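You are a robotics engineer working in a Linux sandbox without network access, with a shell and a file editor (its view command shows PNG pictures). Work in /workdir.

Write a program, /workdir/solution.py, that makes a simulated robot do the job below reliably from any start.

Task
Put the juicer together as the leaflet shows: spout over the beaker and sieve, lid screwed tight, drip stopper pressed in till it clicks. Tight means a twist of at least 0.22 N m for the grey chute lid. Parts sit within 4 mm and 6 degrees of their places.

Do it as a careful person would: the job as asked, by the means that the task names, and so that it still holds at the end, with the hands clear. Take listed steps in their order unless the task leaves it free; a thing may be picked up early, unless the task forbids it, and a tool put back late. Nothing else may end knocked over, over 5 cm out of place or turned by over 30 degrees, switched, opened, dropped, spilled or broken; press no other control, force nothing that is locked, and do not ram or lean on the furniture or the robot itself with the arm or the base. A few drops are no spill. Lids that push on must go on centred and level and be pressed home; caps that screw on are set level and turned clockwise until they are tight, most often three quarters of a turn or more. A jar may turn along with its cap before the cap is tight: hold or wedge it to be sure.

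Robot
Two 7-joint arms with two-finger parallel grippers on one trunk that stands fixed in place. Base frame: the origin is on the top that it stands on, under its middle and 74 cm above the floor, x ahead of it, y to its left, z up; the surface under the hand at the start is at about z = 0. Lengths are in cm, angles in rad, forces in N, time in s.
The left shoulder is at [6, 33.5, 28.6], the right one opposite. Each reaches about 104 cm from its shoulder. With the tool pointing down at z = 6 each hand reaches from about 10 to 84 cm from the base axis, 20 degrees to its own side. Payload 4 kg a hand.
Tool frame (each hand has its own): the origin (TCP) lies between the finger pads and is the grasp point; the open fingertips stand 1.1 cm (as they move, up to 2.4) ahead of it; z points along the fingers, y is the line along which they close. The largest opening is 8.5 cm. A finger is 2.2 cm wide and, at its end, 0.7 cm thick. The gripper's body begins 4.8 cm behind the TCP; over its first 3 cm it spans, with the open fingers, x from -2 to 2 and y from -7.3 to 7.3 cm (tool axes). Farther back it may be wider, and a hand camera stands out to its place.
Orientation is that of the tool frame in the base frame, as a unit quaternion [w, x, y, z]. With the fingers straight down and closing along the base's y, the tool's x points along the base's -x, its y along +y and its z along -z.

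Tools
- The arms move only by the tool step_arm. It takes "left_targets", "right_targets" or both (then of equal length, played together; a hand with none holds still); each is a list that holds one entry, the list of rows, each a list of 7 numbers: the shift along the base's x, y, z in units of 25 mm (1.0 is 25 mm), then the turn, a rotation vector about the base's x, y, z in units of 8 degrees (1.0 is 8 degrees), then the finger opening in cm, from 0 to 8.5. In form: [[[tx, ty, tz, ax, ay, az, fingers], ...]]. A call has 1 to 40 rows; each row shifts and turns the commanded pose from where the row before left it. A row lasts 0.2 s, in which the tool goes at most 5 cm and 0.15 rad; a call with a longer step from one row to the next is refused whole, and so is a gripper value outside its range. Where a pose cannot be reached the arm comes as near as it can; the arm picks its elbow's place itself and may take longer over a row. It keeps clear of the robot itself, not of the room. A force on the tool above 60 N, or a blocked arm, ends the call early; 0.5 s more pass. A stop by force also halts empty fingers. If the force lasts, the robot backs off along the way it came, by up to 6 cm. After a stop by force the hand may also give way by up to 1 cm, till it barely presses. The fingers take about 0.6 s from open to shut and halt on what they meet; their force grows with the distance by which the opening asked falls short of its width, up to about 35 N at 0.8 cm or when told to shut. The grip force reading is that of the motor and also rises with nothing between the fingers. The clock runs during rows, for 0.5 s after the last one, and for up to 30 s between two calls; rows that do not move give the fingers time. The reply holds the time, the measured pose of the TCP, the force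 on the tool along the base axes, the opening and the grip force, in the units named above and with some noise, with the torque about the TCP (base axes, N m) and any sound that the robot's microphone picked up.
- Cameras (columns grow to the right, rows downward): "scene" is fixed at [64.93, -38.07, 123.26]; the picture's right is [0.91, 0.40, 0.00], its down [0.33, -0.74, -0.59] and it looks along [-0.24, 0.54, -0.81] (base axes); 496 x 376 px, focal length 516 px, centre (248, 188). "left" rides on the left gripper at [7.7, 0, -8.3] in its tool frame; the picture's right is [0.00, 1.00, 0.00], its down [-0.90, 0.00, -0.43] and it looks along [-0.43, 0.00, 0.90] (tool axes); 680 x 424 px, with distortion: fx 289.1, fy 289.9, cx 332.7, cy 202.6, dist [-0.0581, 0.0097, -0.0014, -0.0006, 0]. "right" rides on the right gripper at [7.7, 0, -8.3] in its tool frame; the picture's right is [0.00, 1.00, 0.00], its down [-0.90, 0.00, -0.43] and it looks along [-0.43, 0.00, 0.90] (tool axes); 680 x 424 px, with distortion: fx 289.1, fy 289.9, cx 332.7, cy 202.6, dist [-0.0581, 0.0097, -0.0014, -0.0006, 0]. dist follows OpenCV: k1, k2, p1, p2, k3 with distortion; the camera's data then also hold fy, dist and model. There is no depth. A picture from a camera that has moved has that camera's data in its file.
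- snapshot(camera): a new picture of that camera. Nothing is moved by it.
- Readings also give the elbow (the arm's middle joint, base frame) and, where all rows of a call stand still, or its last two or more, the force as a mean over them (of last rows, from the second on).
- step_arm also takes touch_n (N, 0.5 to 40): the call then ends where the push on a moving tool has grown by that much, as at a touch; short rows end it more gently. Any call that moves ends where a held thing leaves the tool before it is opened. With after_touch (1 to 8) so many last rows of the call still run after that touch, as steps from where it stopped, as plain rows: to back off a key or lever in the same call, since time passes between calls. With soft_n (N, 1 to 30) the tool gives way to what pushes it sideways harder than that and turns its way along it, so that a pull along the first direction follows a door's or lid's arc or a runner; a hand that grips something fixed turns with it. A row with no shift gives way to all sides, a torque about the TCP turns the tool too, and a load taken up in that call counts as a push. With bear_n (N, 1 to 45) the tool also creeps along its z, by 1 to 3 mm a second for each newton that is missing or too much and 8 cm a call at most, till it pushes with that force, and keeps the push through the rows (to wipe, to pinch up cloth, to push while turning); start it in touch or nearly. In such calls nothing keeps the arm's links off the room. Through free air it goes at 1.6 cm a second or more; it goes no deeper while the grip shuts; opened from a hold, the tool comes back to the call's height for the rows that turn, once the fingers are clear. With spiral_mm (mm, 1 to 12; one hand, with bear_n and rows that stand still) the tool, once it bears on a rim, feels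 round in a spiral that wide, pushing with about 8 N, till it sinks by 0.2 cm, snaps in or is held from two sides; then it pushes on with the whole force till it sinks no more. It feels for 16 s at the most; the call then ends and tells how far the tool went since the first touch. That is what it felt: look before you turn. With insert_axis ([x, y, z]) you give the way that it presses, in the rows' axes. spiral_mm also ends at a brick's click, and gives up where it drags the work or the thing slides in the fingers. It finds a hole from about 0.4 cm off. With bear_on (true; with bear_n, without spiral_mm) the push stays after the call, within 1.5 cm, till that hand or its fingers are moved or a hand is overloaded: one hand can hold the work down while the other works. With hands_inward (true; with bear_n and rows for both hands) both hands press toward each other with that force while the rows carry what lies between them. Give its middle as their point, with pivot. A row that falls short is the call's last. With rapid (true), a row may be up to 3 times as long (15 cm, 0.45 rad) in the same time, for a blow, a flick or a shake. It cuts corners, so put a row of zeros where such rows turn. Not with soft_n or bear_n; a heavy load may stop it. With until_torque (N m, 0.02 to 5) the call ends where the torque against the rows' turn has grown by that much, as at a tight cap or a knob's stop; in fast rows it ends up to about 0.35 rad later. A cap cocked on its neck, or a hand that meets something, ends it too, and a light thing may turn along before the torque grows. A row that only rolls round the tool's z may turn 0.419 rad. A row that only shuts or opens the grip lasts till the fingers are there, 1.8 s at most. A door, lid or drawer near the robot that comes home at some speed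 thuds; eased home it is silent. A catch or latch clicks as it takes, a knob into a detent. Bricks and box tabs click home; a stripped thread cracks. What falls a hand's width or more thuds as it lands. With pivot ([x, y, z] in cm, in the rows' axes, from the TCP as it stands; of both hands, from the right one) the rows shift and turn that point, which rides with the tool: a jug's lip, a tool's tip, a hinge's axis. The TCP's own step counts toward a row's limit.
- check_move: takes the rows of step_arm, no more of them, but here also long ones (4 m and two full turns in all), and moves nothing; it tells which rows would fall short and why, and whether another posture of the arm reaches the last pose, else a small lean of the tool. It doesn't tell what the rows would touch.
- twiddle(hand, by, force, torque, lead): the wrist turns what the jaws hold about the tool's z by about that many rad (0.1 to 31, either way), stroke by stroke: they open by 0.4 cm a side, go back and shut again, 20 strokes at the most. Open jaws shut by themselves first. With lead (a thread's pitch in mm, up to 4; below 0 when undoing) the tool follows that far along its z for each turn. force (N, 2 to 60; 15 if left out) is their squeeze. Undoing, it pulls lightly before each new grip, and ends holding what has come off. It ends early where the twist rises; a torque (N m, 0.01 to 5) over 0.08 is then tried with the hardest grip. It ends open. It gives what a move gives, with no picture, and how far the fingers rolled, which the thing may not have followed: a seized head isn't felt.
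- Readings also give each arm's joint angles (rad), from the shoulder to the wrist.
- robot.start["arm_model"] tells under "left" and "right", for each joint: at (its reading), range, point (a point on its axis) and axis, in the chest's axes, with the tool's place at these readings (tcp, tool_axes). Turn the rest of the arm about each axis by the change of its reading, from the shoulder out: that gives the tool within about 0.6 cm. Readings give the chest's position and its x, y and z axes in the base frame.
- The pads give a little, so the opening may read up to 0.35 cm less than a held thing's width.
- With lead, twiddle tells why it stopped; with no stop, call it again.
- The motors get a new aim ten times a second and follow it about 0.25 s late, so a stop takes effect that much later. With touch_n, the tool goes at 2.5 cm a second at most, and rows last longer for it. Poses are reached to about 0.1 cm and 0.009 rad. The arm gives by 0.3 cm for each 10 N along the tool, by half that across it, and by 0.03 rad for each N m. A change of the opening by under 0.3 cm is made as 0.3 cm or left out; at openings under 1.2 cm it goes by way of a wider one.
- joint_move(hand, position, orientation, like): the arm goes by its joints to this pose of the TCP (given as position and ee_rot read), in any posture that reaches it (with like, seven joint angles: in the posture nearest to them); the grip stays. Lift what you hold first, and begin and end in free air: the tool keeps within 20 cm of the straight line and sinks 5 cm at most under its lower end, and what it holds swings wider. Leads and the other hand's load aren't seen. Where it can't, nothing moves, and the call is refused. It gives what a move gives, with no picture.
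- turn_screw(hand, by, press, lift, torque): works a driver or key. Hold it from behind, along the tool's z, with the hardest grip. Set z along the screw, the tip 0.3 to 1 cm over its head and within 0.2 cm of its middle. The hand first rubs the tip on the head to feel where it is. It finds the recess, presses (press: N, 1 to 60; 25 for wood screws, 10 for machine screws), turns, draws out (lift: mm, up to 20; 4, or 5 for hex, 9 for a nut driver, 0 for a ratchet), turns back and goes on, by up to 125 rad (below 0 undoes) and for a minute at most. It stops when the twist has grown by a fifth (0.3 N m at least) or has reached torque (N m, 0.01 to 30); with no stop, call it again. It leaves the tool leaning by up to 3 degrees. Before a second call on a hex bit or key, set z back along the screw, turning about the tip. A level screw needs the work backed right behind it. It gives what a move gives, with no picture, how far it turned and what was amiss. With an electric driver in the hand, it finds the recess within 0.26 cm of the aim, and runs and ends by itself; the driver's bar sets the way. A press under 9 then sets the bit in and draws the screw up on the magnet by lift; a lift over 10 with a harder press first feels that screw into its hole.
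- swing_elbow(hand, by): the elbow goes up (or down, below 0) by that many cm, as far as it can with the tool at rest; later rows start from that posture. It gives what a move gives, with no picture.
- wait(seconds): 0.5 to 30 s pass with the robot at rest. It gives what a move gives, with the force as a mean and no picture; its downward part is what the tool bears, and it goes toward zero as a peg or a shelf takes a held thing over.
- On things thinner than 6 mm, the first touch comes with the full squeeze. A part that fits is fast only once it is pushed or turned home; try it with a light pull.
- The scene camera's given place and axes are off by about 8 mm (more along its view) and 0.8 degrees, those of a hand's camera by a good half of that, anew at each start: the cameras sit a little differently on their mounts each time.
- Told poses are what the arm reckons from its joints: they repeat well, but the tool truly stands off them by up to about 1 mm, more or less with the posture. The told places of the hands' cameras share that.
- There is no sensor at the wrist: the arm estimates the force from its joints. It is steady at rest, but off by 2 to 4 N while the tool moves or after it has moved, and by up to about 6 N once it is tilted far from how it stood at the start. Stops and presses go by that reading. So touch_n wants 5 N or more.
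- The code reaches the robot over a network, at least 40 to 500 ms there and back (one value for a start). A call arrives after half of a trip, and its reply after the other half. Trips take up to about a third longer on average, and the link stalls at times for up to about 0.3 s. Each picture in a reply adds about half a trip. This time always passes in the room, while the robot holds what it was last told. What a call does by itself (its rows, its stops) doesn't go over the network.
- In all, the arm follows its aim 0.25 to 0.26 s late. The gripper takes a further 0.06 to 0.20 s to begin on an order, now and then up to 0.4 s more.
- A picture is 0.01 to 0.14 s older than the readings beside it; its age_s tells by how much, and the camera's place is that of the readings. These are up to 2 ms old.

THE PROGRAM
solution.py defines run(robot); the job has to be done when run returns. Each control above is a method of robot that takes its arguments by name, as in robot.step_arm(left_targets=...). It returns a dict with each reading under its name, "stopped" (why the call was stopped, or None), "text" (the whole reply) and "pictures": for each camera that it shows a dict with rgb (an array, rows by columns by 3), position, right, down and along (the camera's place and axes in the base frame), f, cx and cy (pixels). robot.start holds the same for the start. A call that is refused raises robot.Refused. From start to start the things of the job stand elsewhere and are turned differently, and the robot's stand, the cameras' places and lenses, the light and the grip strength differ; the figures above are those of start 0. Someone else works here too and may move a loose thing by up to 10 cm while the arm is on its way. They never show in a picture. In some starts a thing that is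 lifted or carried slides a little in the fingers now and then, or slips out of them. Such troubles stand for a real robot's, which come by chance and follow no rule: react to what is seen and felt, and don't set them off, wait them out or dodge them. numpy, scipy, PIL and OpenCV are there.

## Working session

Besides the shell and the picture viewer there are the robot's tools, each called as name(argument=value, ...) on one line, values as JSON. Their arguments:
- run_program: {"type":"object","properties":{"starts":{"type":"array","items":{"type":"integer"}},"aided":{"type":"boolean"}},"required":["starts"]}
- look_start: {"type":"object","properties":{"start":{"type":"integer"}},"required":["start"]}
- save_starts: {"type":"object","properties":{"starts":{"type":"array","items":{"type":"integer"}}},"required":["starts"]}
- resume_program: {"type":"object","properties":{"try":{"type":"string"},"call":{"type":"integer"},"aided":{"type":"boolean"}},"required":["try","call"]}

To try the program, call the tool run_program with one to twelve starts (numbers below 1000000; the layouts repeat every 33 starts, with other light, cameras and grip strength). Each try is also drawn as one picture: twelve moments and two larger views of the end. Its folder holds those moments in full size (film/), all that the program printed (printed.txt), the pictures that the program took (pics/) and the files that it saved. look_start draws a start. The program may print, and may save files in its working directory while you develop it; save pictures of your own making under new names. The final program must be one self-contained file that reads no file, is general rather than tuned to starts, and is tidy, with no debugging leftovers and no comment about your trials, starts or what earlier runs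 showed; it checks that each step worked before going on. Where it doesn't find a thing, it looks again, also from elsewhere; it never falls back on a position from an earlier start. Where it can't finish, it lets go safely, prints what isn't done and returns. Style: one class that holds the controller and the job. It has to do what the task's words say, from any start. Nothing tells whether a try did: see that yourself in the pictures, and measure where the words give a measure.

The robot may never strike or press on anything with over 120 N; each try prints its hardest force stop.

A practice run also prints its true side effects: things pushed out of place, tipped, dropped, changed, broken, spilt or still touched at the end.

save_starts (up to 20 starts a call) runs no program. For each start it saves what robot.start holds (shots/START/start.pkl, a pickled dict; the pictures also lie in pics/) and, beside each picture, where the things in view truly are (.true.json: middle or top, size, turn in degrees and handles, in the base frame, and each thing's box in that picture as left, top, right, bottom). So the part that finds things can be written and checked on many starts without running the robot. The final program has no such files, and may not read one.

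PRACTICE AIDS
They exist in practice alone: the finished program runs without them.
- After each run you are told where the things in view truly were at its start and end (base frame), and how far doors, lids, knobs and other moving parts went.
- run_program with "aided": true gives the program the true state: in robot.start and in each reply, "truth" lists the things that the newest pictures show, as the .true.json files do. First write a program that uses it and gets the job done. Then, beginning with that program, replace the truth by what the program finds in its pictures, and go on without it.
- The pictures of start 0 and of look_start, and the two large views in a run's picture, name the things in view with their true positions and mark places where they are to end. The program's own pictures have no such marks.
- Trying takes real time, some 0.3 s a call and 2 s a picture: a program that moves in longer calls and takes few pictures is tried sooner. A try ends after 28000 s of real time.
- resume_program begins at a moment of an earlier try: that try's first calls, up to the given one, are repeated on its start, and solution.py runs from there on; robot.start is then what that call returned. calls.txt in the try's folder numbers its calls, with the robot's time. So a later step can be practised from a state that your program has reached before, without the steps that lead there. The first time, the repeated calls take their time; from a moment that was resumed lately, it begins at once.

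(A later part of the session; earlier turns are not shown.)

```bash
cd /workdir; wc -l dev/*.py; cat dev/mk2.sh; cat dev/job2.py
```

```text
   116 dev/arm.py
    49 dev/dbg.py
    98 dev/dbg2.py
    14 dev/e1.py
    25 dev/e2.py
    31 dev/e3.py
    30 dev/e4.py
    13 dev/e5.py
    28 dev/e6.py
    32 dev/e7.py
   151 dev/geom.py
   244 dev/job0.py
   352 dev/job1.py
   550 dev/job2.py
    45 dev/lib.py
    25 dev/m1.py
    31 dev/m2.py
    16 dev/m3.py
    14 dev/m4.py
    25 dev/m5.py
    26 dev/m6.py
    34 dev/meas.py
    14 dev/mont.py
    93 dev/parts.py
    84 dev/parts_old.py
   138 dev/search.py
   115 dev/search_old.py
    20 dev/shapes0.py
    42 dev/tools.py
   123 dev/vis.py
   123 dev/vis_old.py
  2701 total
#!/bin/bash
# mk2.sh [script]: with a script, the logging wrapper is added
cd /workdir; cat dev/geom.py dev/vis.py dev/search.py dev/parts.py dev/arm.py dev/job2.py > solution.py
if [ -n "$1" ]; then cat dev/dbg2.py >> solution.py; python3 -c "import sys; print('SCRIPT =', repr(sys.argv[1]))" "$1" >> solution.py; fi
python3 -c "exec(open('solution.py').read())"


# ---------------------------------------------------------------- the job

class Setback(Exception):
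    """A step went wrong and has to be begun again."""


class Job:
    """Finds the juicer's parts with the left hand's camera and puts them together in the leaflet's order."""

    def __init__(self, robot):
        self.robot = robot
        self.reading = robot.start
        self.jaws = {"left": 8.5, "right": 8.5}
        self.mount = np.zeros(6)                # how the left camera sits off its told place
        self.white = np.zeros(3)                # the middle tone of the room
        self.where, self.homes, self.last_seen = {}, {}, {}
        self.undone = set(SHAPES)
        self.held = self.hold = None            # the part in the fingers, and how it was meant to be taken
        self.grip = self.known_grip = None      # its pose in the tool frame: now, and after its last slide
        self.clicked = False

    # ------------------------------------------------------------ moving

    def tool(self, hand="left"):
        w, x, y, z = self.reading[hand + "_ee_rot"]
        return pose(self.reading[hand + "_position"], Rotation.from_quat([x, y, z, w]).as_matrix())

    def follow(self, path, hand="left", speed=4.0, jaws=None, rest=0, **options):
        """Moves through the poses at so many cm a row, then stands still for so many rows."""
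        if jaws is not None:
            self.jaws[hand] = jaws
        steps = []
        for frame, following in zip([self.tool(hand)] + path, path):
            step = step_between(frame, following)
            count = math.ceil(max(0.1, np.linalg.norm(step[:3]) / speed, np.linalg.norm(step[3:]) / 0.145))
            steps += [step / count] * count
        rows = [row_of(step, self.jaws[hand]) for step in steps + [np.zeros(6)] * rest]
        for first in range(0, len(rows), 40):
            self.reading = self.robot.step_arm(**{hand + "_targets": [rows[first:first + 40]]}, **options)
            stopped = self.reading["stopped"] or ""
            self.clicked |= bool(re.search("heard:.*(snap|click)", self.reading["text"]))
            if self.held:
                self.where[self.held] = self.tool() @ self.grip
                if "left the tool" in stopped or self.reading["left_opening"] < 0.5 * self.hold.width:
                    self.note_fall()
                    raise Setback("it slipped out of the fingers")
            if "left the tool" in stopped and len(path) == 1:
                # Nothing was held: the fingertips only came off what they pressed on.
                return self.follow(path, hand, speed, **options)
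            if stopped and not options:
                raise Setback("the arm was stopped on its way")
            if stopped:
                return

    def forget(self, name):
        self.undone.add(name)
        if name in self.where:
            self.last_seen[name] = apply(self.where.pop(name), SHAPES[name].middle)

    def note_fall(self):
        """The held part has fallen, and may have knocked over whatever stood free near by."""
        fall, self.held = self.where[self.held], None
        for name in self.undone | ({"cup", "beaker", "sieve"} if "bowl" in self.undone else set()):
            if name in self.where and np.linalg.norm((self.where[name] - fall)[:2, 3]) < 15:
                self.forget(name)

    def rise(self, by, speed=2.0):
        self.follow([shifted(self.tool(), UP * by)], speed=speed)

    def set_jaws(self, opening):
        self.follow([], jaws=opening, rest=1)

    def obstacles(self, but=None):
        return [apply(frame, SHAPES[name].edges[::2, 0]) for name, frame in self.where.items() if name != but]

    def roll(self):
        return math.degrees(self.reading["left_joint angles"][6]) + 155

    def travel(self, goal, jaws=None):
        """Takes the left hand and its load to the goal, over whatever stands on the way."""
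        outward = apply(self.tool(), -UP * WRIST) - SHOULDER
        if abs((self.reading["left_elbow"] - SHOULDER) @ unit(np.cross(UP, outward))) > 17:
            self.reading = self.robot.swing_elbow(hand="left", by=30)
        path = arc(self.tool(), goal, self.roll())
        hand = make_shape(boxes=gripper_boxes(self.jaws["left"]), step=3.0).edges[:, 0]
        if self.held:
            hand = np.vstack([hand, apply(self.grip, SHAPES[self.held].edges[::8, 0])])
        others = np.vstack([points[::3] for points in self.obstacles(self.held)] + [np.zeros((1, 3))])
        ground = BOARD + 9 * (len(self.where) < len(SHAPES))
        floors = []
        for frame in path:
            body = apply(frame, hand)
            near = np.linalg.norm(body[:, None, :2] - others[:, :2], axis=2) < 4.5
            tops = np.maximum(np.where(near, others[:, 2], 0).max(1), ground)
            floors.append(frame[2, 3] + max(0.0, (tops + 2 - body[:, 2]).max()))
        heights = np.minimum(np.maximum.accumulate(floors), np.maximum.accumulate(floors[::-1])[::-1])
        heights = np.maximum(heights, np.maximum(np.r_[heights[1:], 0], np.r_[0, heights[:-1]]))
        for frame, height in zip(path, heights):
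            frame[2, 3] = height
        self.follow(path + [goal], jaws=jaws)
        if np.linalg.norm(step_between(self.tool(), goal) * (1, 1, 1, 10, 10, 10)) > 1.8:
            raise Setback("the arm fell short")

    def within_reach(self, *goals):
        path, roll = [self.tool()], self.roll()
        for goal in goals:
            path += arc(shifted(path[-1], UP * 6), shifted(goal, UP * 6), roll)[::-3][::-1] + [goal]
            roll = posture(goal)[2]
        rows = [row_of(step_between(*pair), self.jaws["left"]) for pair in zip(path, path[1:])]
        try:
            return "fall short" not in self.robot.check_move(left_targets=[rows])["text"]
        except self.robot.Refused:
            return False

    # ------------------------------------------------------------ seeing

    def look(self):
        picture = self.robot.snapshot(camera="left")["pictures"]["left"]
        return make_view(picture, self.tool(), min(8.5, self.reading["left_opening"]))

    def look_from(self, tool):
        self.travel(tool, jaws=8.5)
        return self.look()

    def camera(self, view):
        return nudged(view.told, self.mount)

    def blockers(self, but):
        return [(SHAPES[name], frame) for name, frame in self.where.items() if name != but]

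    def refine(self, views, name, frame, shift, rise, tilt, spin, spreads=(4, 2.5, 1.5, 1.0, 0.7)):
        """The thing's pose near this one that fits the views best, and the share of its outline found in each."""
        shape, others = SHAPES[name], self.blockers(name)
        middle = pose(apply(frame, shape.middle * UP))
        spin = 1e-4 if shape.is_round and abs(frame[2, 2]) > 0.9 else spin

        def place(x):
            return nudged(middle, x) @ inverse(middle) @ frame

        x, shares = fit(lambda x: [(view, self.camera(view), shape, place(x), others) for view in views],
                        (shift, shift, rise, tilt, tilt, spin), spreads)
        return place(x), shares / CLARITY.get(name, 1.0)

    def colours_on(self, view, name, frame, points):
        """The tones at those of a thing's points that the view shows."""
        camera, points = self.camera(view), apply(frame, points)
        pixels = project(view, apply(inverse(camera), points))
        shown = within(view, pixels) & unhidden(points, camera[:3, 3], [(view.hand, view.tool)] + self.blockers(name))
        return tones(sample(view.smooth, pixels[None])[0][shown]) - self.white if shown.any() else np.zeros((0, 3))

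    def evidence(self, views, name, frame, shares):
        """From 0 to 1, how well outline and colour bear out that the thing is there."""
        total, weight = 0.0, 0.1
        for view, share in zip(views, shares):
            points = surface(SHAPES[name], apply(inverse(frame), self.camera(view)[:3, 3]))
            alike = likeness(self.colours_on(view, name, frame, points), COLOURS[name])
            if len(alike):
                total += len(alike) / len(points) * share * min(1.0, np.sort(alike)[len(alike) // 3:].mean() / 0.55)
                weight += len(alike) / len(points)
        return total / weight

    def guesses(self, views, name, poses, centres, rise=0.4, tilt=1e-4):
        """The likeliest poses of a thing, each with its evidence; in doubt, it is upright."""
        balanced = [(view, self.camera(view), tones(view.smooth) - self.white) for view in views]
        found = []
        for frame in candidates(balanced, SHAPES[name], COLOURS[name], poses, centres, 0.375):
            frame, shares = self.refine(views, name, frame, 1.0, rise, max(tilt, 0.04 * (tilt_of(frame) > 6)), 0.2,
                                        (3, 2, 1.2))
            found.append((self.evidence(views, name, frame, shares) * (1 - (tilt_of(frame) / 360) ** 2), name, frame))
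        return found

    def accept(self, guesses, least=0.27):
        """Believes the guesses with enough evidence, the best first, unless their place is taken."""
        for score, name, frame in sorted(guesses, key=lambda guess: -guess[0]):
            if score < least or name in self.where:
                continue
            hosted = name in self.homes and LEAFLET[name].host in self.where and self.is_over_seat(name, frame)
            if hosted or not any(overlap((SHAPES[name], frame), other) for other in self.blockers(name)):
                self.where[name] = frame
                self.homes.setdefault(name, frame)

    def survey(self, attempt):
        """Pictures of the whole work top, from other places at each attempt."""
        ahead, yaw, lean = ((27, 180, 16), (36, -135, 10), (32, 135, 10))[attempt % 3]
        return [self.look_from(viewpoint((ahead, y, 0), 44, yaw, lean)) for y in (65, 35, 5)]

    def find_base(self, views):
        """Finds the base and, by the orange ring, its beaker side."""
        self.accept(self.guesses(views, "base", [upright((0, 0, 0), yaw) for yaw in range(0, 180, 20)], TILES))
        if "base" not in self.where:
            raise Setback("it is not to be seen")
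        rim = [apply(upright((0, -10, 1.02), angle), (2.94, 0, 0)) for angle in range(0, 360, 10)]

        def orange(frame):
            seen = np.vstack([self.colours_on(view, "base", frame, rim) for view in views])
            return (seen[:, 0] - seen[:, 1]).sum() / (len(seen) + 10)

        self.where["base"] = max((self.where["base"] @ upright((0, 0, 0), yaw) for yaw in (0, 180)), key=orange)

    def calibrate(self):
        """Looks at the base from five sides, to learn both its pose and how the camera sits on the hand."""
        base = self.where["base"]
        top = apply(base, (0, 0, 10))
        views = [self.look_from(viewpoint(top, distance, bearing(top) - roll, lean)) for distance, roll, lean in
                 ((25, 265, -5), (22, 185, -35), (32, 185, -5), (24, 115, -5), (24, 50, 30))]

        def place(x):
            return nudged(base, np.r_[x[6:9], 0, 0, x[9]])

        x, shares = fit(lambda x: [(view, nudged(view.told, x[:6]), SHAPES["base"], place(x), []) for view in views],
                        [0.4] * 3 + [0.01] * 3 + [1, 1, 1, 0.05], (8, 6, 4, 2.5, 1.5, 1, 0.7, 0.7))
        if shares.min() < 0.5:
            raise Setback("it does not look the same from all sides")
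        self.mount, self.where["base"] = x[:6], place(x)

    def take_stock(self, attempt):
        self.follow([PARKED], "right")
        views = self.survey(attempt)
        self.white = np.median(np.vstack([tones(view.smooth)[~blind(view)] for view in views]), 0)
        self.where, self.homes = {}, {}
        self.find_base(views)
        self.calibrate()
        self.accept([guess for name in LEAFLET
                     for guess in self.guesses(views, name, standing_poses(SHAPES[name]), TILES, 0.1)])

    def look_round(self, point):
        """Pictures of a place from three sides."""
        views, others = [], self.obstacles()
        for roll in sorted((70, 160, 250), reverse=self.roll() > 160):
            tools = [viewpoint(point, distance, bearing(point) - roll, lean)
                     for distance in (30, 35, 41, 48) for lean in (0, 12)]
            clear = [tool for tool in tools if strain(shifted(tool, -3 * UP), 8.5, others) < 3]
            views += [self.look_from(tool) for tool in clear[:1]]
        return views

    def find(self, name, attempt):
        """Looks for a part, standing or fallen: round where it was last seen, on its seat, then everywhere."""
        shape, found = SHAPES[name], []
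        if name in self.last_seen:
            point = self.last_seen[name] * (1, 1, 0) + UP * BOARD
            seat = self.seat(name) if LEAFLET[name].host in self.where else None
            near_seat = seat is not None and np.linalg.norm((point - seat[:3, 3])[:2]) < 7
            views = self.look_round(seat[:3, 3] if near_seat else point)
            found += self.guesses(views, name, resting_poses(shape), TILES[np.linalg.norm(TILES - point, axis=1) < 15])
            if near_seat:
                poses = [pose((0, 0, 0), seat[:3, :3]) @ frame for frame in cocked_poses(shape)]
                levels = seat[:3, 3] + np.linspace(0, LEAFLET[name].entry + 0.5, 4)[:, None] * UP
                found += self.guesses(views, name, poses, levels, tilt=0.12)
            self.accept(found, 0.55)
        if name not in self.where:
            self.accept(found + self.guesses(self.survey(attempt), name, resting_poses(shape), TILES))

    def confirm(self, name, views):
        """Makes sure that the part still is where it was seen, and measures it from near by."""
        frame, rise = self.where[name], 0.15
        over_board = (frame - self.where["base"])[2, 3]
        if tilt_of(frame) < 1 and abs(over_board) < 0.25 and name != "stopper":
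            frame, rise = shifted(frame, -UP * over_board), 0.05
        frame, shares = self.refine(views, name, frame, 1.0, rise, 0.04 if tilt_of(frame) > 1 else 1e-4, 0.1)
        if shares.min() < 0.42 or self.evidence(views, name, frame, shares) < 0.33:
            raise Setback("it is no longer where it was")
        self.where[name] = frame

    def sense_grip(self, fresh=False):
        """Looks how the held part lies in the fingers now; unless freshly taken, it may have slid or swung."""
        view, name = self.look(), self.held
        shape, camera, others = SHAPES[name], self.camera(view), self.blockers(name)
        pads = pose(UP * (fingertip(self.hold.width) - 0.8))
        curve = np.array([0, 0, 0, 0, 0, 1 / self.known_grip[1, 3] if LEAFLET[name].wall else 0])

        def grip(x):
            return nudged(pads, x + x[0] * curve) @ inverse(pads) @ self.known_grip

        def scene(x):
            return [(view, camera, shape, view.tool @ grip(x), others)]

        best, (share,) = fit(scene, (0.1, 0.08, 0.04, 0.005, 0.007, 0.01))
        moved, start = fresh, best
        if not fresh:
            scores = match(view, camera, shape, view.tool @ np.array([grip(x) for x in SLIDES]))
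            for pitch, margin in ((0.007, 0.09), (0.1, 0.15)):
                rough = SLIDES[np.argmax(scores * (np.abs(SLIDES[:, 4]) < 3 * pitch))]
                fits = [fit(scene, (0.5, 0.1, 0.5, 0.015, pitch, 0.02), start=x) for x in (start, rough)]
                slid, (better,) = max(fits, key=lambda result: result[1])
                if better > share + margin:
                    best, share, moved = slid, better, True
        self.grip = grip(best)
        self.where[name] = view.tool @ self.grip
        if moved:
            self.known_grip = self.grip
        return view

    def seat(self, name):
        return self.where[LEAFLET[name].host] @ pose(LEAFLET[name].seat)

    def above_seat(self, name):
        return (self.where[name] - self.seat(name))[2, 3]

    def is_over_seat(self, name, frame):
        """Whether a part in this pose would rest on its host, rather than beside it or sunk into it."""
        offset = apply(frame, SHAPES[name].middle) - apply(self.seat(name), SHAPES[name].middle)
        return np.linalg.norm(offset[:2]) < 4 and -0.3 < offset[2] < LEAFLET[name].entry + 3

    def is_seated(self, name, play):
        error = inverse(self.seat(name)) @ self.where[name]
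        period = 360 / LEAFLET[name].spins
        twist = 0 if SHAPES[name].is_round else (yaw_of(error) + period / 2) % period - period / 2
        return np.linalg.norm(error[:2, 3]) < 0.45 and error[2, 3] < play and max(tilt_of(error), abs(twist)) < 5.5

    def check(self, name, tool, play):
        """Looks from this pose whether the part is on its seat, or at most so far above it."""
        if np.linalg.norm(step_between(self.tool(), tool)) > 2:
            self.travel(tool)
        views, expected = [self.look()], shifted(self.where[name], -UP * self.above_seat(name))
        frame, (share,) = self.refine(views, name, expected, 0.3, 0.15, 0.02, 0.05)
        loose, (better,) = self.refine(views, name, self.where[name], 0.5, 0.5, 0.12, 0.1)
        if better > share + 0.1 and self.is_over_seat(name, loose):
            frame, share = loose, better
        self.where[name] = frame
        if share < (0.45 if self.clicked else LEAFLET[name].shown) or not self.is_seated(name, play):
            raise Setback("it does not sit right")

    # ------------------------------------------------------------ handling

    def plan(self, name, target):
        """The easiest way to bring the part to the target: its pose and the target's, as spun, and the hold."""
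        others, lying = self.obstacles(name), tilt_of(self.where[name]) > 6
        spins = [upright((0, 0, 0), yaw) for yaw in np.arange(LEAFLET[name].spins) * 360 / LEAFLET[name].spins]

        def easiest(frame, hold, opening):
            floor = BOARD * (apply(frame, SHAPES[name].edges[:, 0])[:, 2].min() > BOARD / 2)
            tools = [frame @ spin @ hold.tool for spin in spins]
            costs = [strain(tool, opening, others, floor) + (tool[2, 1] / 0.15) ** 2
                     if abs(tool[2, 1]) < 0.4 and tool[2, 2] < -0.3 else np.inf for tool in tools]
            return min(costs), frame @ spins[np.argmin(costs)]

        plans = []
        for hold in holds(name, lying):
            take, start = easiest(self.where[name], hold, hold.gap)
            if take < 60:
                put, end = easiest(target, hold, hold.width + 0.8)
                plans.append((take + put + hold.penalty, start, end, hold))
        for cost, start, end, hold in sorted(plans, key=lambda entry: entry[0])[:12]:
            if cost < 80 and (not lying or self.within_reach(start @ hold.tool, end @ hold.tool)):
                return start, end, hold
        raise Setback("the hand cannot get at it")

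    def fetch(self, name, hold):
        """Looks at the part twice on the way in, takes it and lifts it."""
        points = apply(inverse(hold.tool), SHAPES[name].edges[:, 0])
        clear = fingertip(hold.width) - points[np.abs(points[:, 0]) < 3, 2].min() + 1

        def short(by):
            return self.where[name] @ hold.tool @ pose(-UP * by)

        self.travel(short(11), jaws=hold.gap)
        views = [self.look()]
        self.confirm(name, views)
        self.follow([short(clear)], speed=2.5)
        views.append(self.look())
        self.confirm(name, views)
        self.follow([short(clear - 0.3), short(0)], speed=0.5, touch_n=8)
        if np.linalg.norm((self.tool() - short(0))[:3, 3]) > 0.45:
            raise Setback("something is in the way of the fingers")
        self.set_jaws(hold.width - 0.7 if name == "seal" else 0)
        squash = hold.width - self.reading["left_opening"]
        if not -0.3 < squash < (1.7 if name == "seal" else 0.55 * min(1.0, hold.width)):
            self.set_jaws(hold.gap)
            raise Setback("the fingers missed it")
        self.held, self.hold = name, hold
        self.grip = self.known_grip = inverse(self.tool()) @ self.where[name]
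        self.grip[1, 3] = inverse(hold.tool)[1, 3]
        if name != "seal":
            self.sense_grip(fresh=True)
        self.rise(3, speed=1)

    def carrying(self, frame, height):
        """The tool pose that has the held part so far above this pose."""
        return shifted(frame, UP * height) @ inverse(self.grip)

    def insert(self, name, spin):
        """Lines the held part up over its seat by eye and lowers it, feeling round for the way in if it must."""
        step, seat = LEAFLET[name], self.seat(name) @ spin
        hover = step.entry + 0.9
        self.travel(self.carrying(seat, 4.4 if name == "seal" else hover))
        if name == "seal":
            # It squashes in a firm grip, so it gets one only when it is round the shaft.
            self.follow([self.carrying(seat, hover)], speed=0.4, touch_n=7)
            self.set_jaws(0)
        self.clicked = False
        for _ in range(6):
            view = self.sense_grip()
            host, (share,) = self.refine([view], step.host, self.where[step.host], 0.1, 0.01, 0.001,
                                         0.01 if step.host == "bowl" else 0.001, (2.5, 1.5, 1, 0.7))
            seat = (host if share > 0.45 else self.where[step.host]) @ pose(step.seat) @ spin
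            error = step_between(self.tool(), self.carrying(seat, hover))
            if np.linalg.norm(error[:3]) > 0.35 or np.linalg.norm(error[3:]) > 0.03:
                self.follow([self.carrying(seat, hover)], speed=0.5, touch_n=7)
                continue
            self.follow([self.carrying(seat, hover), self.carrying(seat, -step.push)], speed=0.3, touch_n=7)
            if self.above_seat(name) > step.play:
                self.follow([], rest=2, bear_n=15 if name == "seal" else 10, spiral_mm=3, insert_axis=[0, 0, -1])
            self.sense_grip()
            if self.above_seat(name) < -step.push - 0.15:
                # The bowl has rocked under the push, and would toss the part if it fell back.
                self.follow([self.carrying(seat, -step.push)], speed=0.15)
            if self.above_seat(name) <= step.play:
                return
            self.follow([self.carrying(seat, hover)], speed=1.5)
        raise Setback("it does not go in")

    def release(self):
        self.held = None
        self.set_jaws(min(8.5, max(0.6, self.hold.width - 0.1, self.reading["left_opening"]) + 0.8))

    def put_back(self, home):
        """Stands the held part down where it stood at first."""
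        self.travel(self.carrying(home, 3))
        self.sense_grip()
        self.follow([self.carrying(home, 2), self.carrying(home, -0.5)], speed=0.3, touch_n=6)
        self.where[self.held] = home
        self.release()
        self.rise(7)

    def press_seal(self):
        """Presses the seal down with a fingertip on either side of the hub."""
        home = tips_at(apply(self.seat("seal"), UP * SHAPES["seal"].top), self.tool()[:3, :3], 2.3)
        self.follow([shifted(home, UP * 4)], jaws=2.3, rest=3)
        self.follow([shifted(home, UP * 1.5), shifted(home, -UP * 0.3)], speed=0.4, touch_n=6)
        self.follow([], rest=5, bear_n=45)
        self.rise(7)

    def press_stopper(self):
        """The left hand holds the bowl down by its far wall, lest it tip, while the right one presses."""
        bowl = self.where["bowl"]
        far = bowl @ upright((0, 0, 0), -20)
        pinch = far @ tips_at((0, LEAFLET["bowl"].wall, 4.6), tool_axes(180), 0.5)
        home = bowl @ tips_at(LEAFLET["stopper"].seat + UP * SHAPES["stopper"].top, tool_axes(70), 0)
        aside = shifted(home, bowl[:3, :3] @ (4, -18, 12))
        self.travel(shifted(pinch, UP * 3), jaws=1.6)
        self.follow([pinch], speed=0.5, touch_n=8)
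        self.set_jaws(0)
        if self.reading["left_opening"] < 0.25:
            raise Setback("the fingers missed the bowl's wall")
        self.follow([], rest=4, bear_n=18, bear_on=True)
        try:
            self.follow([aside, shifted(home, UP * 3)], "right", jaws=0)
            self.follow([shifted(home, -UP * 0.3)], "right", speed=0.3, touch_n=6)
            for force in (20, 33, 45):
                if not self.clicked:
                    self.follow([], "right", rest=6, bear_n=force)
            if not self.clicked:
                self.follow([shifted(self.tool("right"), -UP * 1.35)], "right", speed=0.15, rest=4)
        finally:
            self.follow([shifted(home, UP * 6), aside, PARKED], "right")
        self.set_jaws(1.6)
        self.rise(4)
        if not self.clicked:
            raise Setback("it does not click")

    def screw_lid(self, taking):
        """Turns the lid clockwise by its chute until the twist is well above what counts as tight."""
        self.follow([taking], speed=1, jaws=LEAFLET["lid"].width + 1.6, touch_n=8)
        self.reading = self.robot.twiddle(hand="left", by=12, force=30, torque=0.32, lead=4)
        self.jaws["left"] = self.reading["left_opening"]
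        tight = "torque asked for" in (self.reading["stopped"] or "")
        self.rise(7)
        if not tight:
            raise Setback("it is not tight")

    # ------------------------------------------------------------ the steps

    def put_on(self, name, attempt):
        step = LEAFLET[name]
        for other in LEAFLET:
            if other not in self.where:
                self.find(other, attempt)
        if name not in self.where:
            raise Setback("it is not to be seen")
        if step.stands and tilt_of(self.where[name]) > 6:
            self.where[name], home, hold = self.plan(name, self.homes[name])
            self.fetch(name, hold)
            self.put_back(home)
        self.where[name], end, hold = self.plan(name, self.seat(name))
        above = shifted(end @ hold.tool, UP * 7)
        if not self.is_seated(name, step.play + 0.3):
            self.fetch(name, hold)
            self.insert(name, inverse(self.seat(name)) @ end)
            self.release()
            self.rise(7)
            self.check(name, above, step.play + 0.3)
        error = inverse(self.seat(name)) @ self.where[name]
        self.where[name] = self.seat(name) @ upright(error[:3, 3] * (0.5, 0.5, 0), yaw_of(error))
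        if name == "seal":
            self.press_seal()
        elif name == "stopper" and not self.clicked:
            self.press_stopper()
        elif name == "lid":
            self.screw_lid(shifted(end @ hold.tool, UP * 0.45))
        else:
            return
        self.check(name, above, 0.35)

    def clear_hand(self, go_home):
        """Gets the left hand empty and up out of the way; its load goes home, or else onto what is below."""
        if self.held and go_home:
            self.rise(3)
            home, others = self.homes[self.held], self.obstacles(self.held)
            spins = np.arange(LEAFLET[self.held].spins) * 360 / LEAFLET[self.held].spins
            self.put_back(min((home @ upright((0, 0, 0), yaw) for yaw in spins),
                              key=lambda frame: strain(self.carrying(frame, 0), self.hold.gap, others)))
        elif self.held:
            self.follow([shifted(self.tool(), -UP * self.tool()[2, 3])], speed=0.5, touch_n=6)
            self.release()
        self.set_jaws(min(8.5, max(self.jaws["left"], self.reading["left_opening"] + 0.8, 1.4)))
        self.rise(min(8.0, max(0.0, 36 - self.tool()[2, 3])))

    def succeeds(self, what, action, *arguments):
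        try:
            action(*arguments)
            return True
        except (Setback, self.robot.Refused) as why:
            print(f"{what}: {why}")
            return False

    def get_clear(self):
        for go_home in (True, True, False):
            if self.succeeds("hand", self.clear_hand, go_home):
                return

    def run(self):
        order, setbacks = ["base", *LEAFLET], dict.fromkeys(SHAPES, 0)
        while self.undone and not self.held and max(setbacks.values()) < 7:
            name = min(self.undone, key=order.index)
            if self.succeeds(name, self.take_stock if name == "base" else partial(self.put_on, name), setbacks[name]):
                self.undone.remove(name)
                print(f"{name}: in place")
            else:
                setbacks[name] += 1
                self.get_clear()
                self.forget(name)
        self.get_clear()
        left = [name for name in LEAFLET if name in self.undone]
        print("Not done: " + ", ".join(left) if left else "The juicer is put together.")


def run(robot):
    Job(robot).run()
```

```bash
cd /workdir; cat dev/arm.py; cat dev/dbg2.py
```

```text
# ---------------------------------------------------------------- the arm

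DOWN = np.diag([-1.0, 1.0, -1.0])
SHOULDER = np.array([6.0, 33.5, 28.6])
UPPER_ARM, FOREARM, WRIST = 42.1, 31.4, 31.0
LENS, SIGHT = np.array([7.7, 0.0, -8.3]), np.array([-0.43, 0.0, 0.903])
PARKED = pose((35, -25, 35), DOWN)
BOARD = 0.9
TILES = np.array([(x, y, BOARD) for x in range(11, 52, 6) for y in range(-13, 86, 6)])
SLIDES = np.array([(x, 0, z, 0, pitch, 0) for x in np.arange(-8, 9) * 0.14 for z in np.arange(-8, 9) * 0.14
                   for pitch in np.arange(-5, 6) * 0.05])


def tool_axes(yaw, lean=0.0):
    return turn(UP * math.radians(yaw)) @ turn([0, math.radians(lean), 0]) @ DOWN


def tips_at(point, axes, opening):
    """The tool pose that has the fingertips at the point."""
    return pose(point, axes) @ pose(-UP * fingertip(opening))


def viewpoint(target, distance, yaw, lean):
    """The tool pose from which its camera looks at the target."""
    axes = tool_axes(yaw, lean)
    return pose(np.asarray(target) - axes @ (LENS + distance * SIGHT), axes)


def bearing(point):
    return math.degrees(math.atan2(point[1] - SHOULDER[1], point[0] - SHOULDER[0]))


def posture(tool):
    """With the left elbow up: the wrist's distance from the shoulder, and its bend and roll in degrees."""
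    out = apply(tool, -UP * WRIST) - SHOULDER
    reach, side = np.linalg.norm(out), unit(np.cross(UP, out))
    cosine = (reach ** 2 + FOREARM ** 2 - UPPER_ARM ** 2) / (2 * reach * FOREARM)
    forearm = turn(side * math.acos(np.clip(cosine, -1, 1))) @ unit(out)
    hinge = np.cross(forearm, tool[:3, 2])
    hinge = hinge * math.copysign(1, hinge @ side) + 0.3 * side
    roll = math.degrees(math.atan2(hinge @ tool[:3, 0], hinge @ tool[:3, 1]))
    return reach, math.degrees(math.acos(np.clip(forearm @ tool[:3, 2], -1, 1))), (roll + 25) % 360 - 25


def arc(start, goal, roll):
    """Tool poses that swing the wrist round the shoulder to the goal and keep its roll within range."""
    wrists = np.array([apply(frame, -UP * WRIST) for frame in (start, goal)])
    yaws = [yaw_of(frame[:3, :3] @ DOWN) for frame in (start, goal)]
    ends = np.array([np.r_[np.linalg.norm((wrist - SHOULDER)[:2]), bearing(wrist), wrist[2], yaw,
                           rotvec(tool_axes(yaw).T @ frame[:3, :3])]
                     for wrist, yaw, frame in zip(wrists, yaws, (start, goal))])
    rough = yaws[0] + ends[1, 1] - ends[0, 1] + roll - posture(goal)[2]
    ends[1, 3] = rough + wrapped(yaws[1] - rough)
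    change = ends[1] - ends[0]
    count = math.ceil(max(0.1, np.linalg.norm((goal - start)[:3, 3]) / 6, abs(change[3]) / 16,
                          np.linalg.norm(change[4:]) / 0.2))
    path = []
    for radius, angle, height, yaw, *lean in np.linspace(*ends, count + 1):
        wrist = apply(upright((*SHOULDER[:2], 0), angle), (radius, 0, height))
        path.append(pose(wrist, tool_axes(yaw) @ turn(lean)) @ pose(UP * WRIST))
    return path


def step_between(frame, other):
    """The shift in cm and the turn in rad from one pose to the other, in the base's axes."""
    return np.r_[(other - frame)[:3, 3], rotvec(other[:3, :3] @ frame[:3, :3].T)]


def row_of(step, opening):
    return [float(x) for x in (*step[:3] / 2.5, *np.degrees(step[3:]) / 8, opening)]


def box_gaps(points, boxes):
    """Each point's distance from the nearest box, below 0 inside."""
    beyond = np.maximum(boxes[..., 0] - points[:, None], points[:, None] - boxes[..., 1])
    return (np.linalg.norm(np.maximum(beyond, 0), axis=2) + np.minimum(beyond.max(2), 0)).min(1)


def strain(tool, opening, obstacles, floor=BOARD):
    """How awkward a pose of the left hand is, by its joints and by the clouds of points that it comes near."""
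    reach, bend, roll = posture(tool)
    total = ((roll - 160) / 110) ** 6 + ((roll - 170) / 150) ** 2
    boxes = np.reshape(gripper_boxes(opening) + [(4.5, 10.5, -2.5, 2.5, -12, -6)], (-1, 3, 2))
    corners = apply(tool, np.vstack([boxes[:, (0, 1, 2), corner] for corner in np.ndindex(2, 2, 2)]))
    excesses = ((25.8 - reach) * 2, reach - 68, (bend - 112) / 4,
                13 - np.linalg.norm((apply(tool, (8, 0, -9)) - SHOULDER)[:2]),
                np.minimum(10 - corners[:, 0], 28 - corners[:, 2]).max(),
                (floor + 0.2 - corners[:, 2].min()) * 12)
    total += np.exp(np.minimum(excesses, 20)).sum()
    boxes[:, 2, 0] = -40
    back = inverse(tool)
    for points in obstacles:
        local = apply(back, points)
        local = local[(np.abs(local[:, :2]) < 13).all(1) & (local[:, 2] < 5)]
        if len(local):
            total += 10 * math.exp(-box_gaps(local, boxes).min() / 0.3)
    return total


def holds(name, lying):
    """The ways to take a part: the tool's pose in the part's frame, the width and a penalty."""
    step = LEAFLET[name]
    places = [(step.width, step.tip, around) for around in (range(0, 360, 90) if step.spins == 1 else (0,))]
    leans, pads = step.leans, [(0.0, 1.1)]
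    if lying:
        places += [(*step.spare, 90)] if step.spare else []
        leans = range(-30, 31, 10) if step.wall else range(-70, 71, 10)
        pads += [] if step.wall else [(0.0, 0.55), (0.55, 0.55), (-0.55, 0.55)]
    for (width, tip, around), lean, (off, deep) in itertools.product(places, leans, pads):
        for side in (0, 180) if step.wall else (0,):
            pivot = upright((0, 0, 0), around) @ pose((0, step.wall, tip + 1.1), tool_axes(side, lean))
            penalty = (lean / (80 if lying else 20)) ** 2 + lean / 100 * (not lying) + abs(off) + 1.1 - deep
            yield Record(tool=pivot @ pose((off, 0, deep - fingertip(width))), width=width, penalty=penalty,
                         gap=min(8.5, width + 1.6))


import pickle, time, builtins, traceback
np.set_printoptions(precision=3, suppress=True, linewidth=200)
LOG = []
def log(*a):
    if not LOG: LOG.append(open('log.txt', 'a'))
    builtins.print(*a, file=LOG[0], flush=True)
def print(*a):
    log('>>>', *a)
    if 'in place' not in str(a[0]): builtins.print(*a)
TRUE = dict(beaker='orange beaker', cup='black pulp cup', sieve='white sieve', bowl='grey juicing bowl', seal='red seal', wiper='green wiper ring', basket='strainer basket', auger='brown auger', hopper='cream hopper', pusher='black pusher', gate='yellow pulp gate', lid='grey chute lid', stopper='orange drip stopper', base='juicer base')
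def fmt(F): return '%s tilt %.0f yaw %.0f' % (F[:3, 3].round(2), tilt_of(F), yaw_of(F))
class Spy:
    def __init__(s, r): s.r = r; s.start = r.start; s.Refused = r.Refused; s.n = 0; s.last = r.start; s.job = None; s.c0 = 0; s.truth = {t['name']: t for t in r.start.get('truth') or []}; s.stamp = {}
    def true(s, n):
        t = s.truth.get(TRUE[n])
        return 'TRUE@%s %s yaw %s tilt %s z %s' % (s.stamp.get(TRUE[n]), t['centre'], t['yaw'], t['tilt'], t['foot_top_z']) if t else ''
    def inhand(s, n, fresh):
        t = s.truth.get(TRUE[n])
        if not t: return ''
        c = apply(inverse(s.job.tool()), t['centre'])
        if fresh: s.c0 = c
        d = c - s.c0
        est = apply(s.job.tool() @ s.job.grip, (0, 0.1 * (n == 'bowl'), t['size'][2] / 2))
        return 'true %s tilt %d err %s%s' % (d.round(2), t['tilt'], (est - t['centre']).round(2), ' MOVED' * bool(np.linalg.norm(d) > 0.22))
    def __getattr__(s, k):
        def call(**kw):
            s.n += 1
            o = getattr(s.r, k)(**kw)
            for t in o.get('truth') or []: s.truth[t['name']] = t; s.stamp[t['name']] = s.n
            if k == 'snapshot':
                cam = kw['camera']; p = dict(o['pictures'][cam]); j = s.job
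                p['tool'] = j.tool(cam); p['opening'] = min(8.5, s.last[cam + '_opening'])
                p['truth'] = o.get('truth'); p['camera'] = cam
                p['state'] = {a: b for a, b in vars(j).items() if a not in ('robot', 'reading')}
                p['rgb'] = cv2.imencode('.png', p['rgb'])[1]
                pickle.dump(p, open('v%03d.pkl' % s.n, 'wb'))
                log('  [%d] snap %s' % (s.n, cam))
            elif 'time' in o and k != 'check_move':
                s.last = o; h = 'right' if 'right_targets' in kw or kw.get('hand') == 'right' else 'left'
                R = Rotation.from_quat(np.roll(o[h + '_ee_rot'], -1)).as_matrix() @ DOWN
                extra = [l for l in o['text'].split('\n') if not l.startswith(('time', 'left', 'right_', 'right joints', 'chest', 'stopped in'))]
                log('  [%d] %.0fs %s%s %s' % (s.n, o['time'], h[0], '' if k == 'step_arm' else k, {a: b for a, b in kw.items() if 'targets' not in a and a != 'hand'} or ''), o[h + '_position'], 'yaw %.1f tilt %.1f' % (yaw_of(R), tilt_of(R)), 'F', o[h + '_ft_force'], 'g', o[h + '_opening'], o[h + '_finger_force'], 'j4 %.2f j6 %.2f j7 %.2f' % tuple(o[h + '_joint angles'][i] for i in (3, 5, 6)), 'el %.0f' % ((np.array(o['left_elbow']) - SHOULDER) @ unit(np.cross(UP, np.array(o['left_position']) - WRIST * Rotation.from_quat(np.roll(o['left_ee_rot'], -1)).as_matrix()[:, 2] - SHOULDER))), extra or '', (o['stopped'] or '')[:150])
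            else:
                log('  [%d] %s %s' % (s.n, k, o['text']))
            return o
        return call
class Dev(Job):
    drops = {}
    quiet = False
    def refine(s, views, name, frame, *a):
        F, sh = Job.refine(s, views, name, frame, *a)
        if not Dev.quiet: log('   fit', name, 'moved', (F - frame)[:3, 3].round(2), fmt(F), sh.round(2))
        return F, sh
    def guesses(s, views, name, *a, **k):
        Dev.quiet = True; t = time.time(); G = Job.guesses(s, views, name, *a, **k); Dev.quiet = False
        log('   guesses', name, '%.0fs' % (time.time() - t), ' | '.join('%.2f %s t%.0f' % (g[0], apply(g[2], SHAPES[name].middle).round(1), tilt_of(g[2])) for g in sorted(G, key=lambda g: -g[0])[:4]), s.robot.true(name))
        return G
    def sense_grip(s, fresh=False):
        before = s.known_grip; v = Job.sense_grip(s, fresh); d = step_between(before, s.grip)
        c = apply(s.grip, SHAPES[s.held].middle) - apply(before, SHAPES[s.held].middle)
        log('   grip', s.held, c.round(2), np.degrees(d[3:]).round(1), 'SLID' * (s.known_grip is not before and not fresh), 'above %.2f' % s.above_seat(s.held), s.robot.inhand(s.held, fresh))
        return v
    def plan(s, name, target):
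        a, b, h = Job.plan(s, name, target); o = s.obstacles(name)
        log(name, 'plan', 'w', h.width, 'pen %.2f' % h.penalty, 'take %.2f' % strain(a @ h.tool, h.gap, o), fmt(a @ h.tool @ pose((0, 0, 0), DOWN)), 'put %.2f' % strain(b @ h.tool, h.width + .8, o), fmt(b @ h.tool @ pose((0, 0, 0), DOWN)))
        return a, b, h
    def is_seated(s, name, play):
        ok = Job.is_seated(s, name, play); e = inverse(s.seat(name)) @ s.where[name]
        if np.linalg.norm(e[:3, 3]) < 6: log('   RESULT', name, ok, fmt(e), s.robot.true(name))
        return ok
    def travel(s, goal, jaws=None):
        if s.held in Dev.drops:
            f = Dev.drops.pop(s.held); follow = s.follow
            def dropping(path, **k):
                del s.follow
                n = max(2, int(len(path) * f)); follow(path[:n]); log('   DROP', s.held, fmt(s.where[s.held]))
                follow([shifted(path[n - 1], (path[min(n, len(path) - 1)] - path[n - 1])[:3, 3] * 0.3)], jaws=min(8.5, s.hold.width + 1.0), rest=2)
                s.note_fall(); raise Setback('dropped on purpose')
            s.follow = dropping
        Job.travel(s, goal, jaws)
    doubt = ()
    def put_on(s, name, attempt):
        Job.put_on(s, name, attempt)
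        if name in Dev.doubt: Dev.doubt.remove(name); raise Setback('doubted on purpose')
def next_case():
    import os, fcntl
    with open('/tmp/cases.txt', 'r+') as f:
        fcntl.flock(f, fcntl.LOCK_EX); L = f.read().split('\n'); f.seek(0); f.truncate(); f.write('\n'.join(L[1:]))
    builtins.print('CASE', L[0]); log('CASE', L[0]); exec(L[0])
def restore(job, path):
    vars(job).update(pickle.load(open('/workdir/runs/' + path, 'rb'))['state'])
def run(robot):
    spy = Spy(robot); job = Dev(spy); spy.job = job
    try: exec(SCRIPT, dict(globals(), job=job, spy=spy, robot=robot))
    except Exception: builtins.print(traceback.format_exc()[-1500:])
    log('END', *['\n  %s %s' % (n, spy.true(n)) for n in LEAFLET])
```

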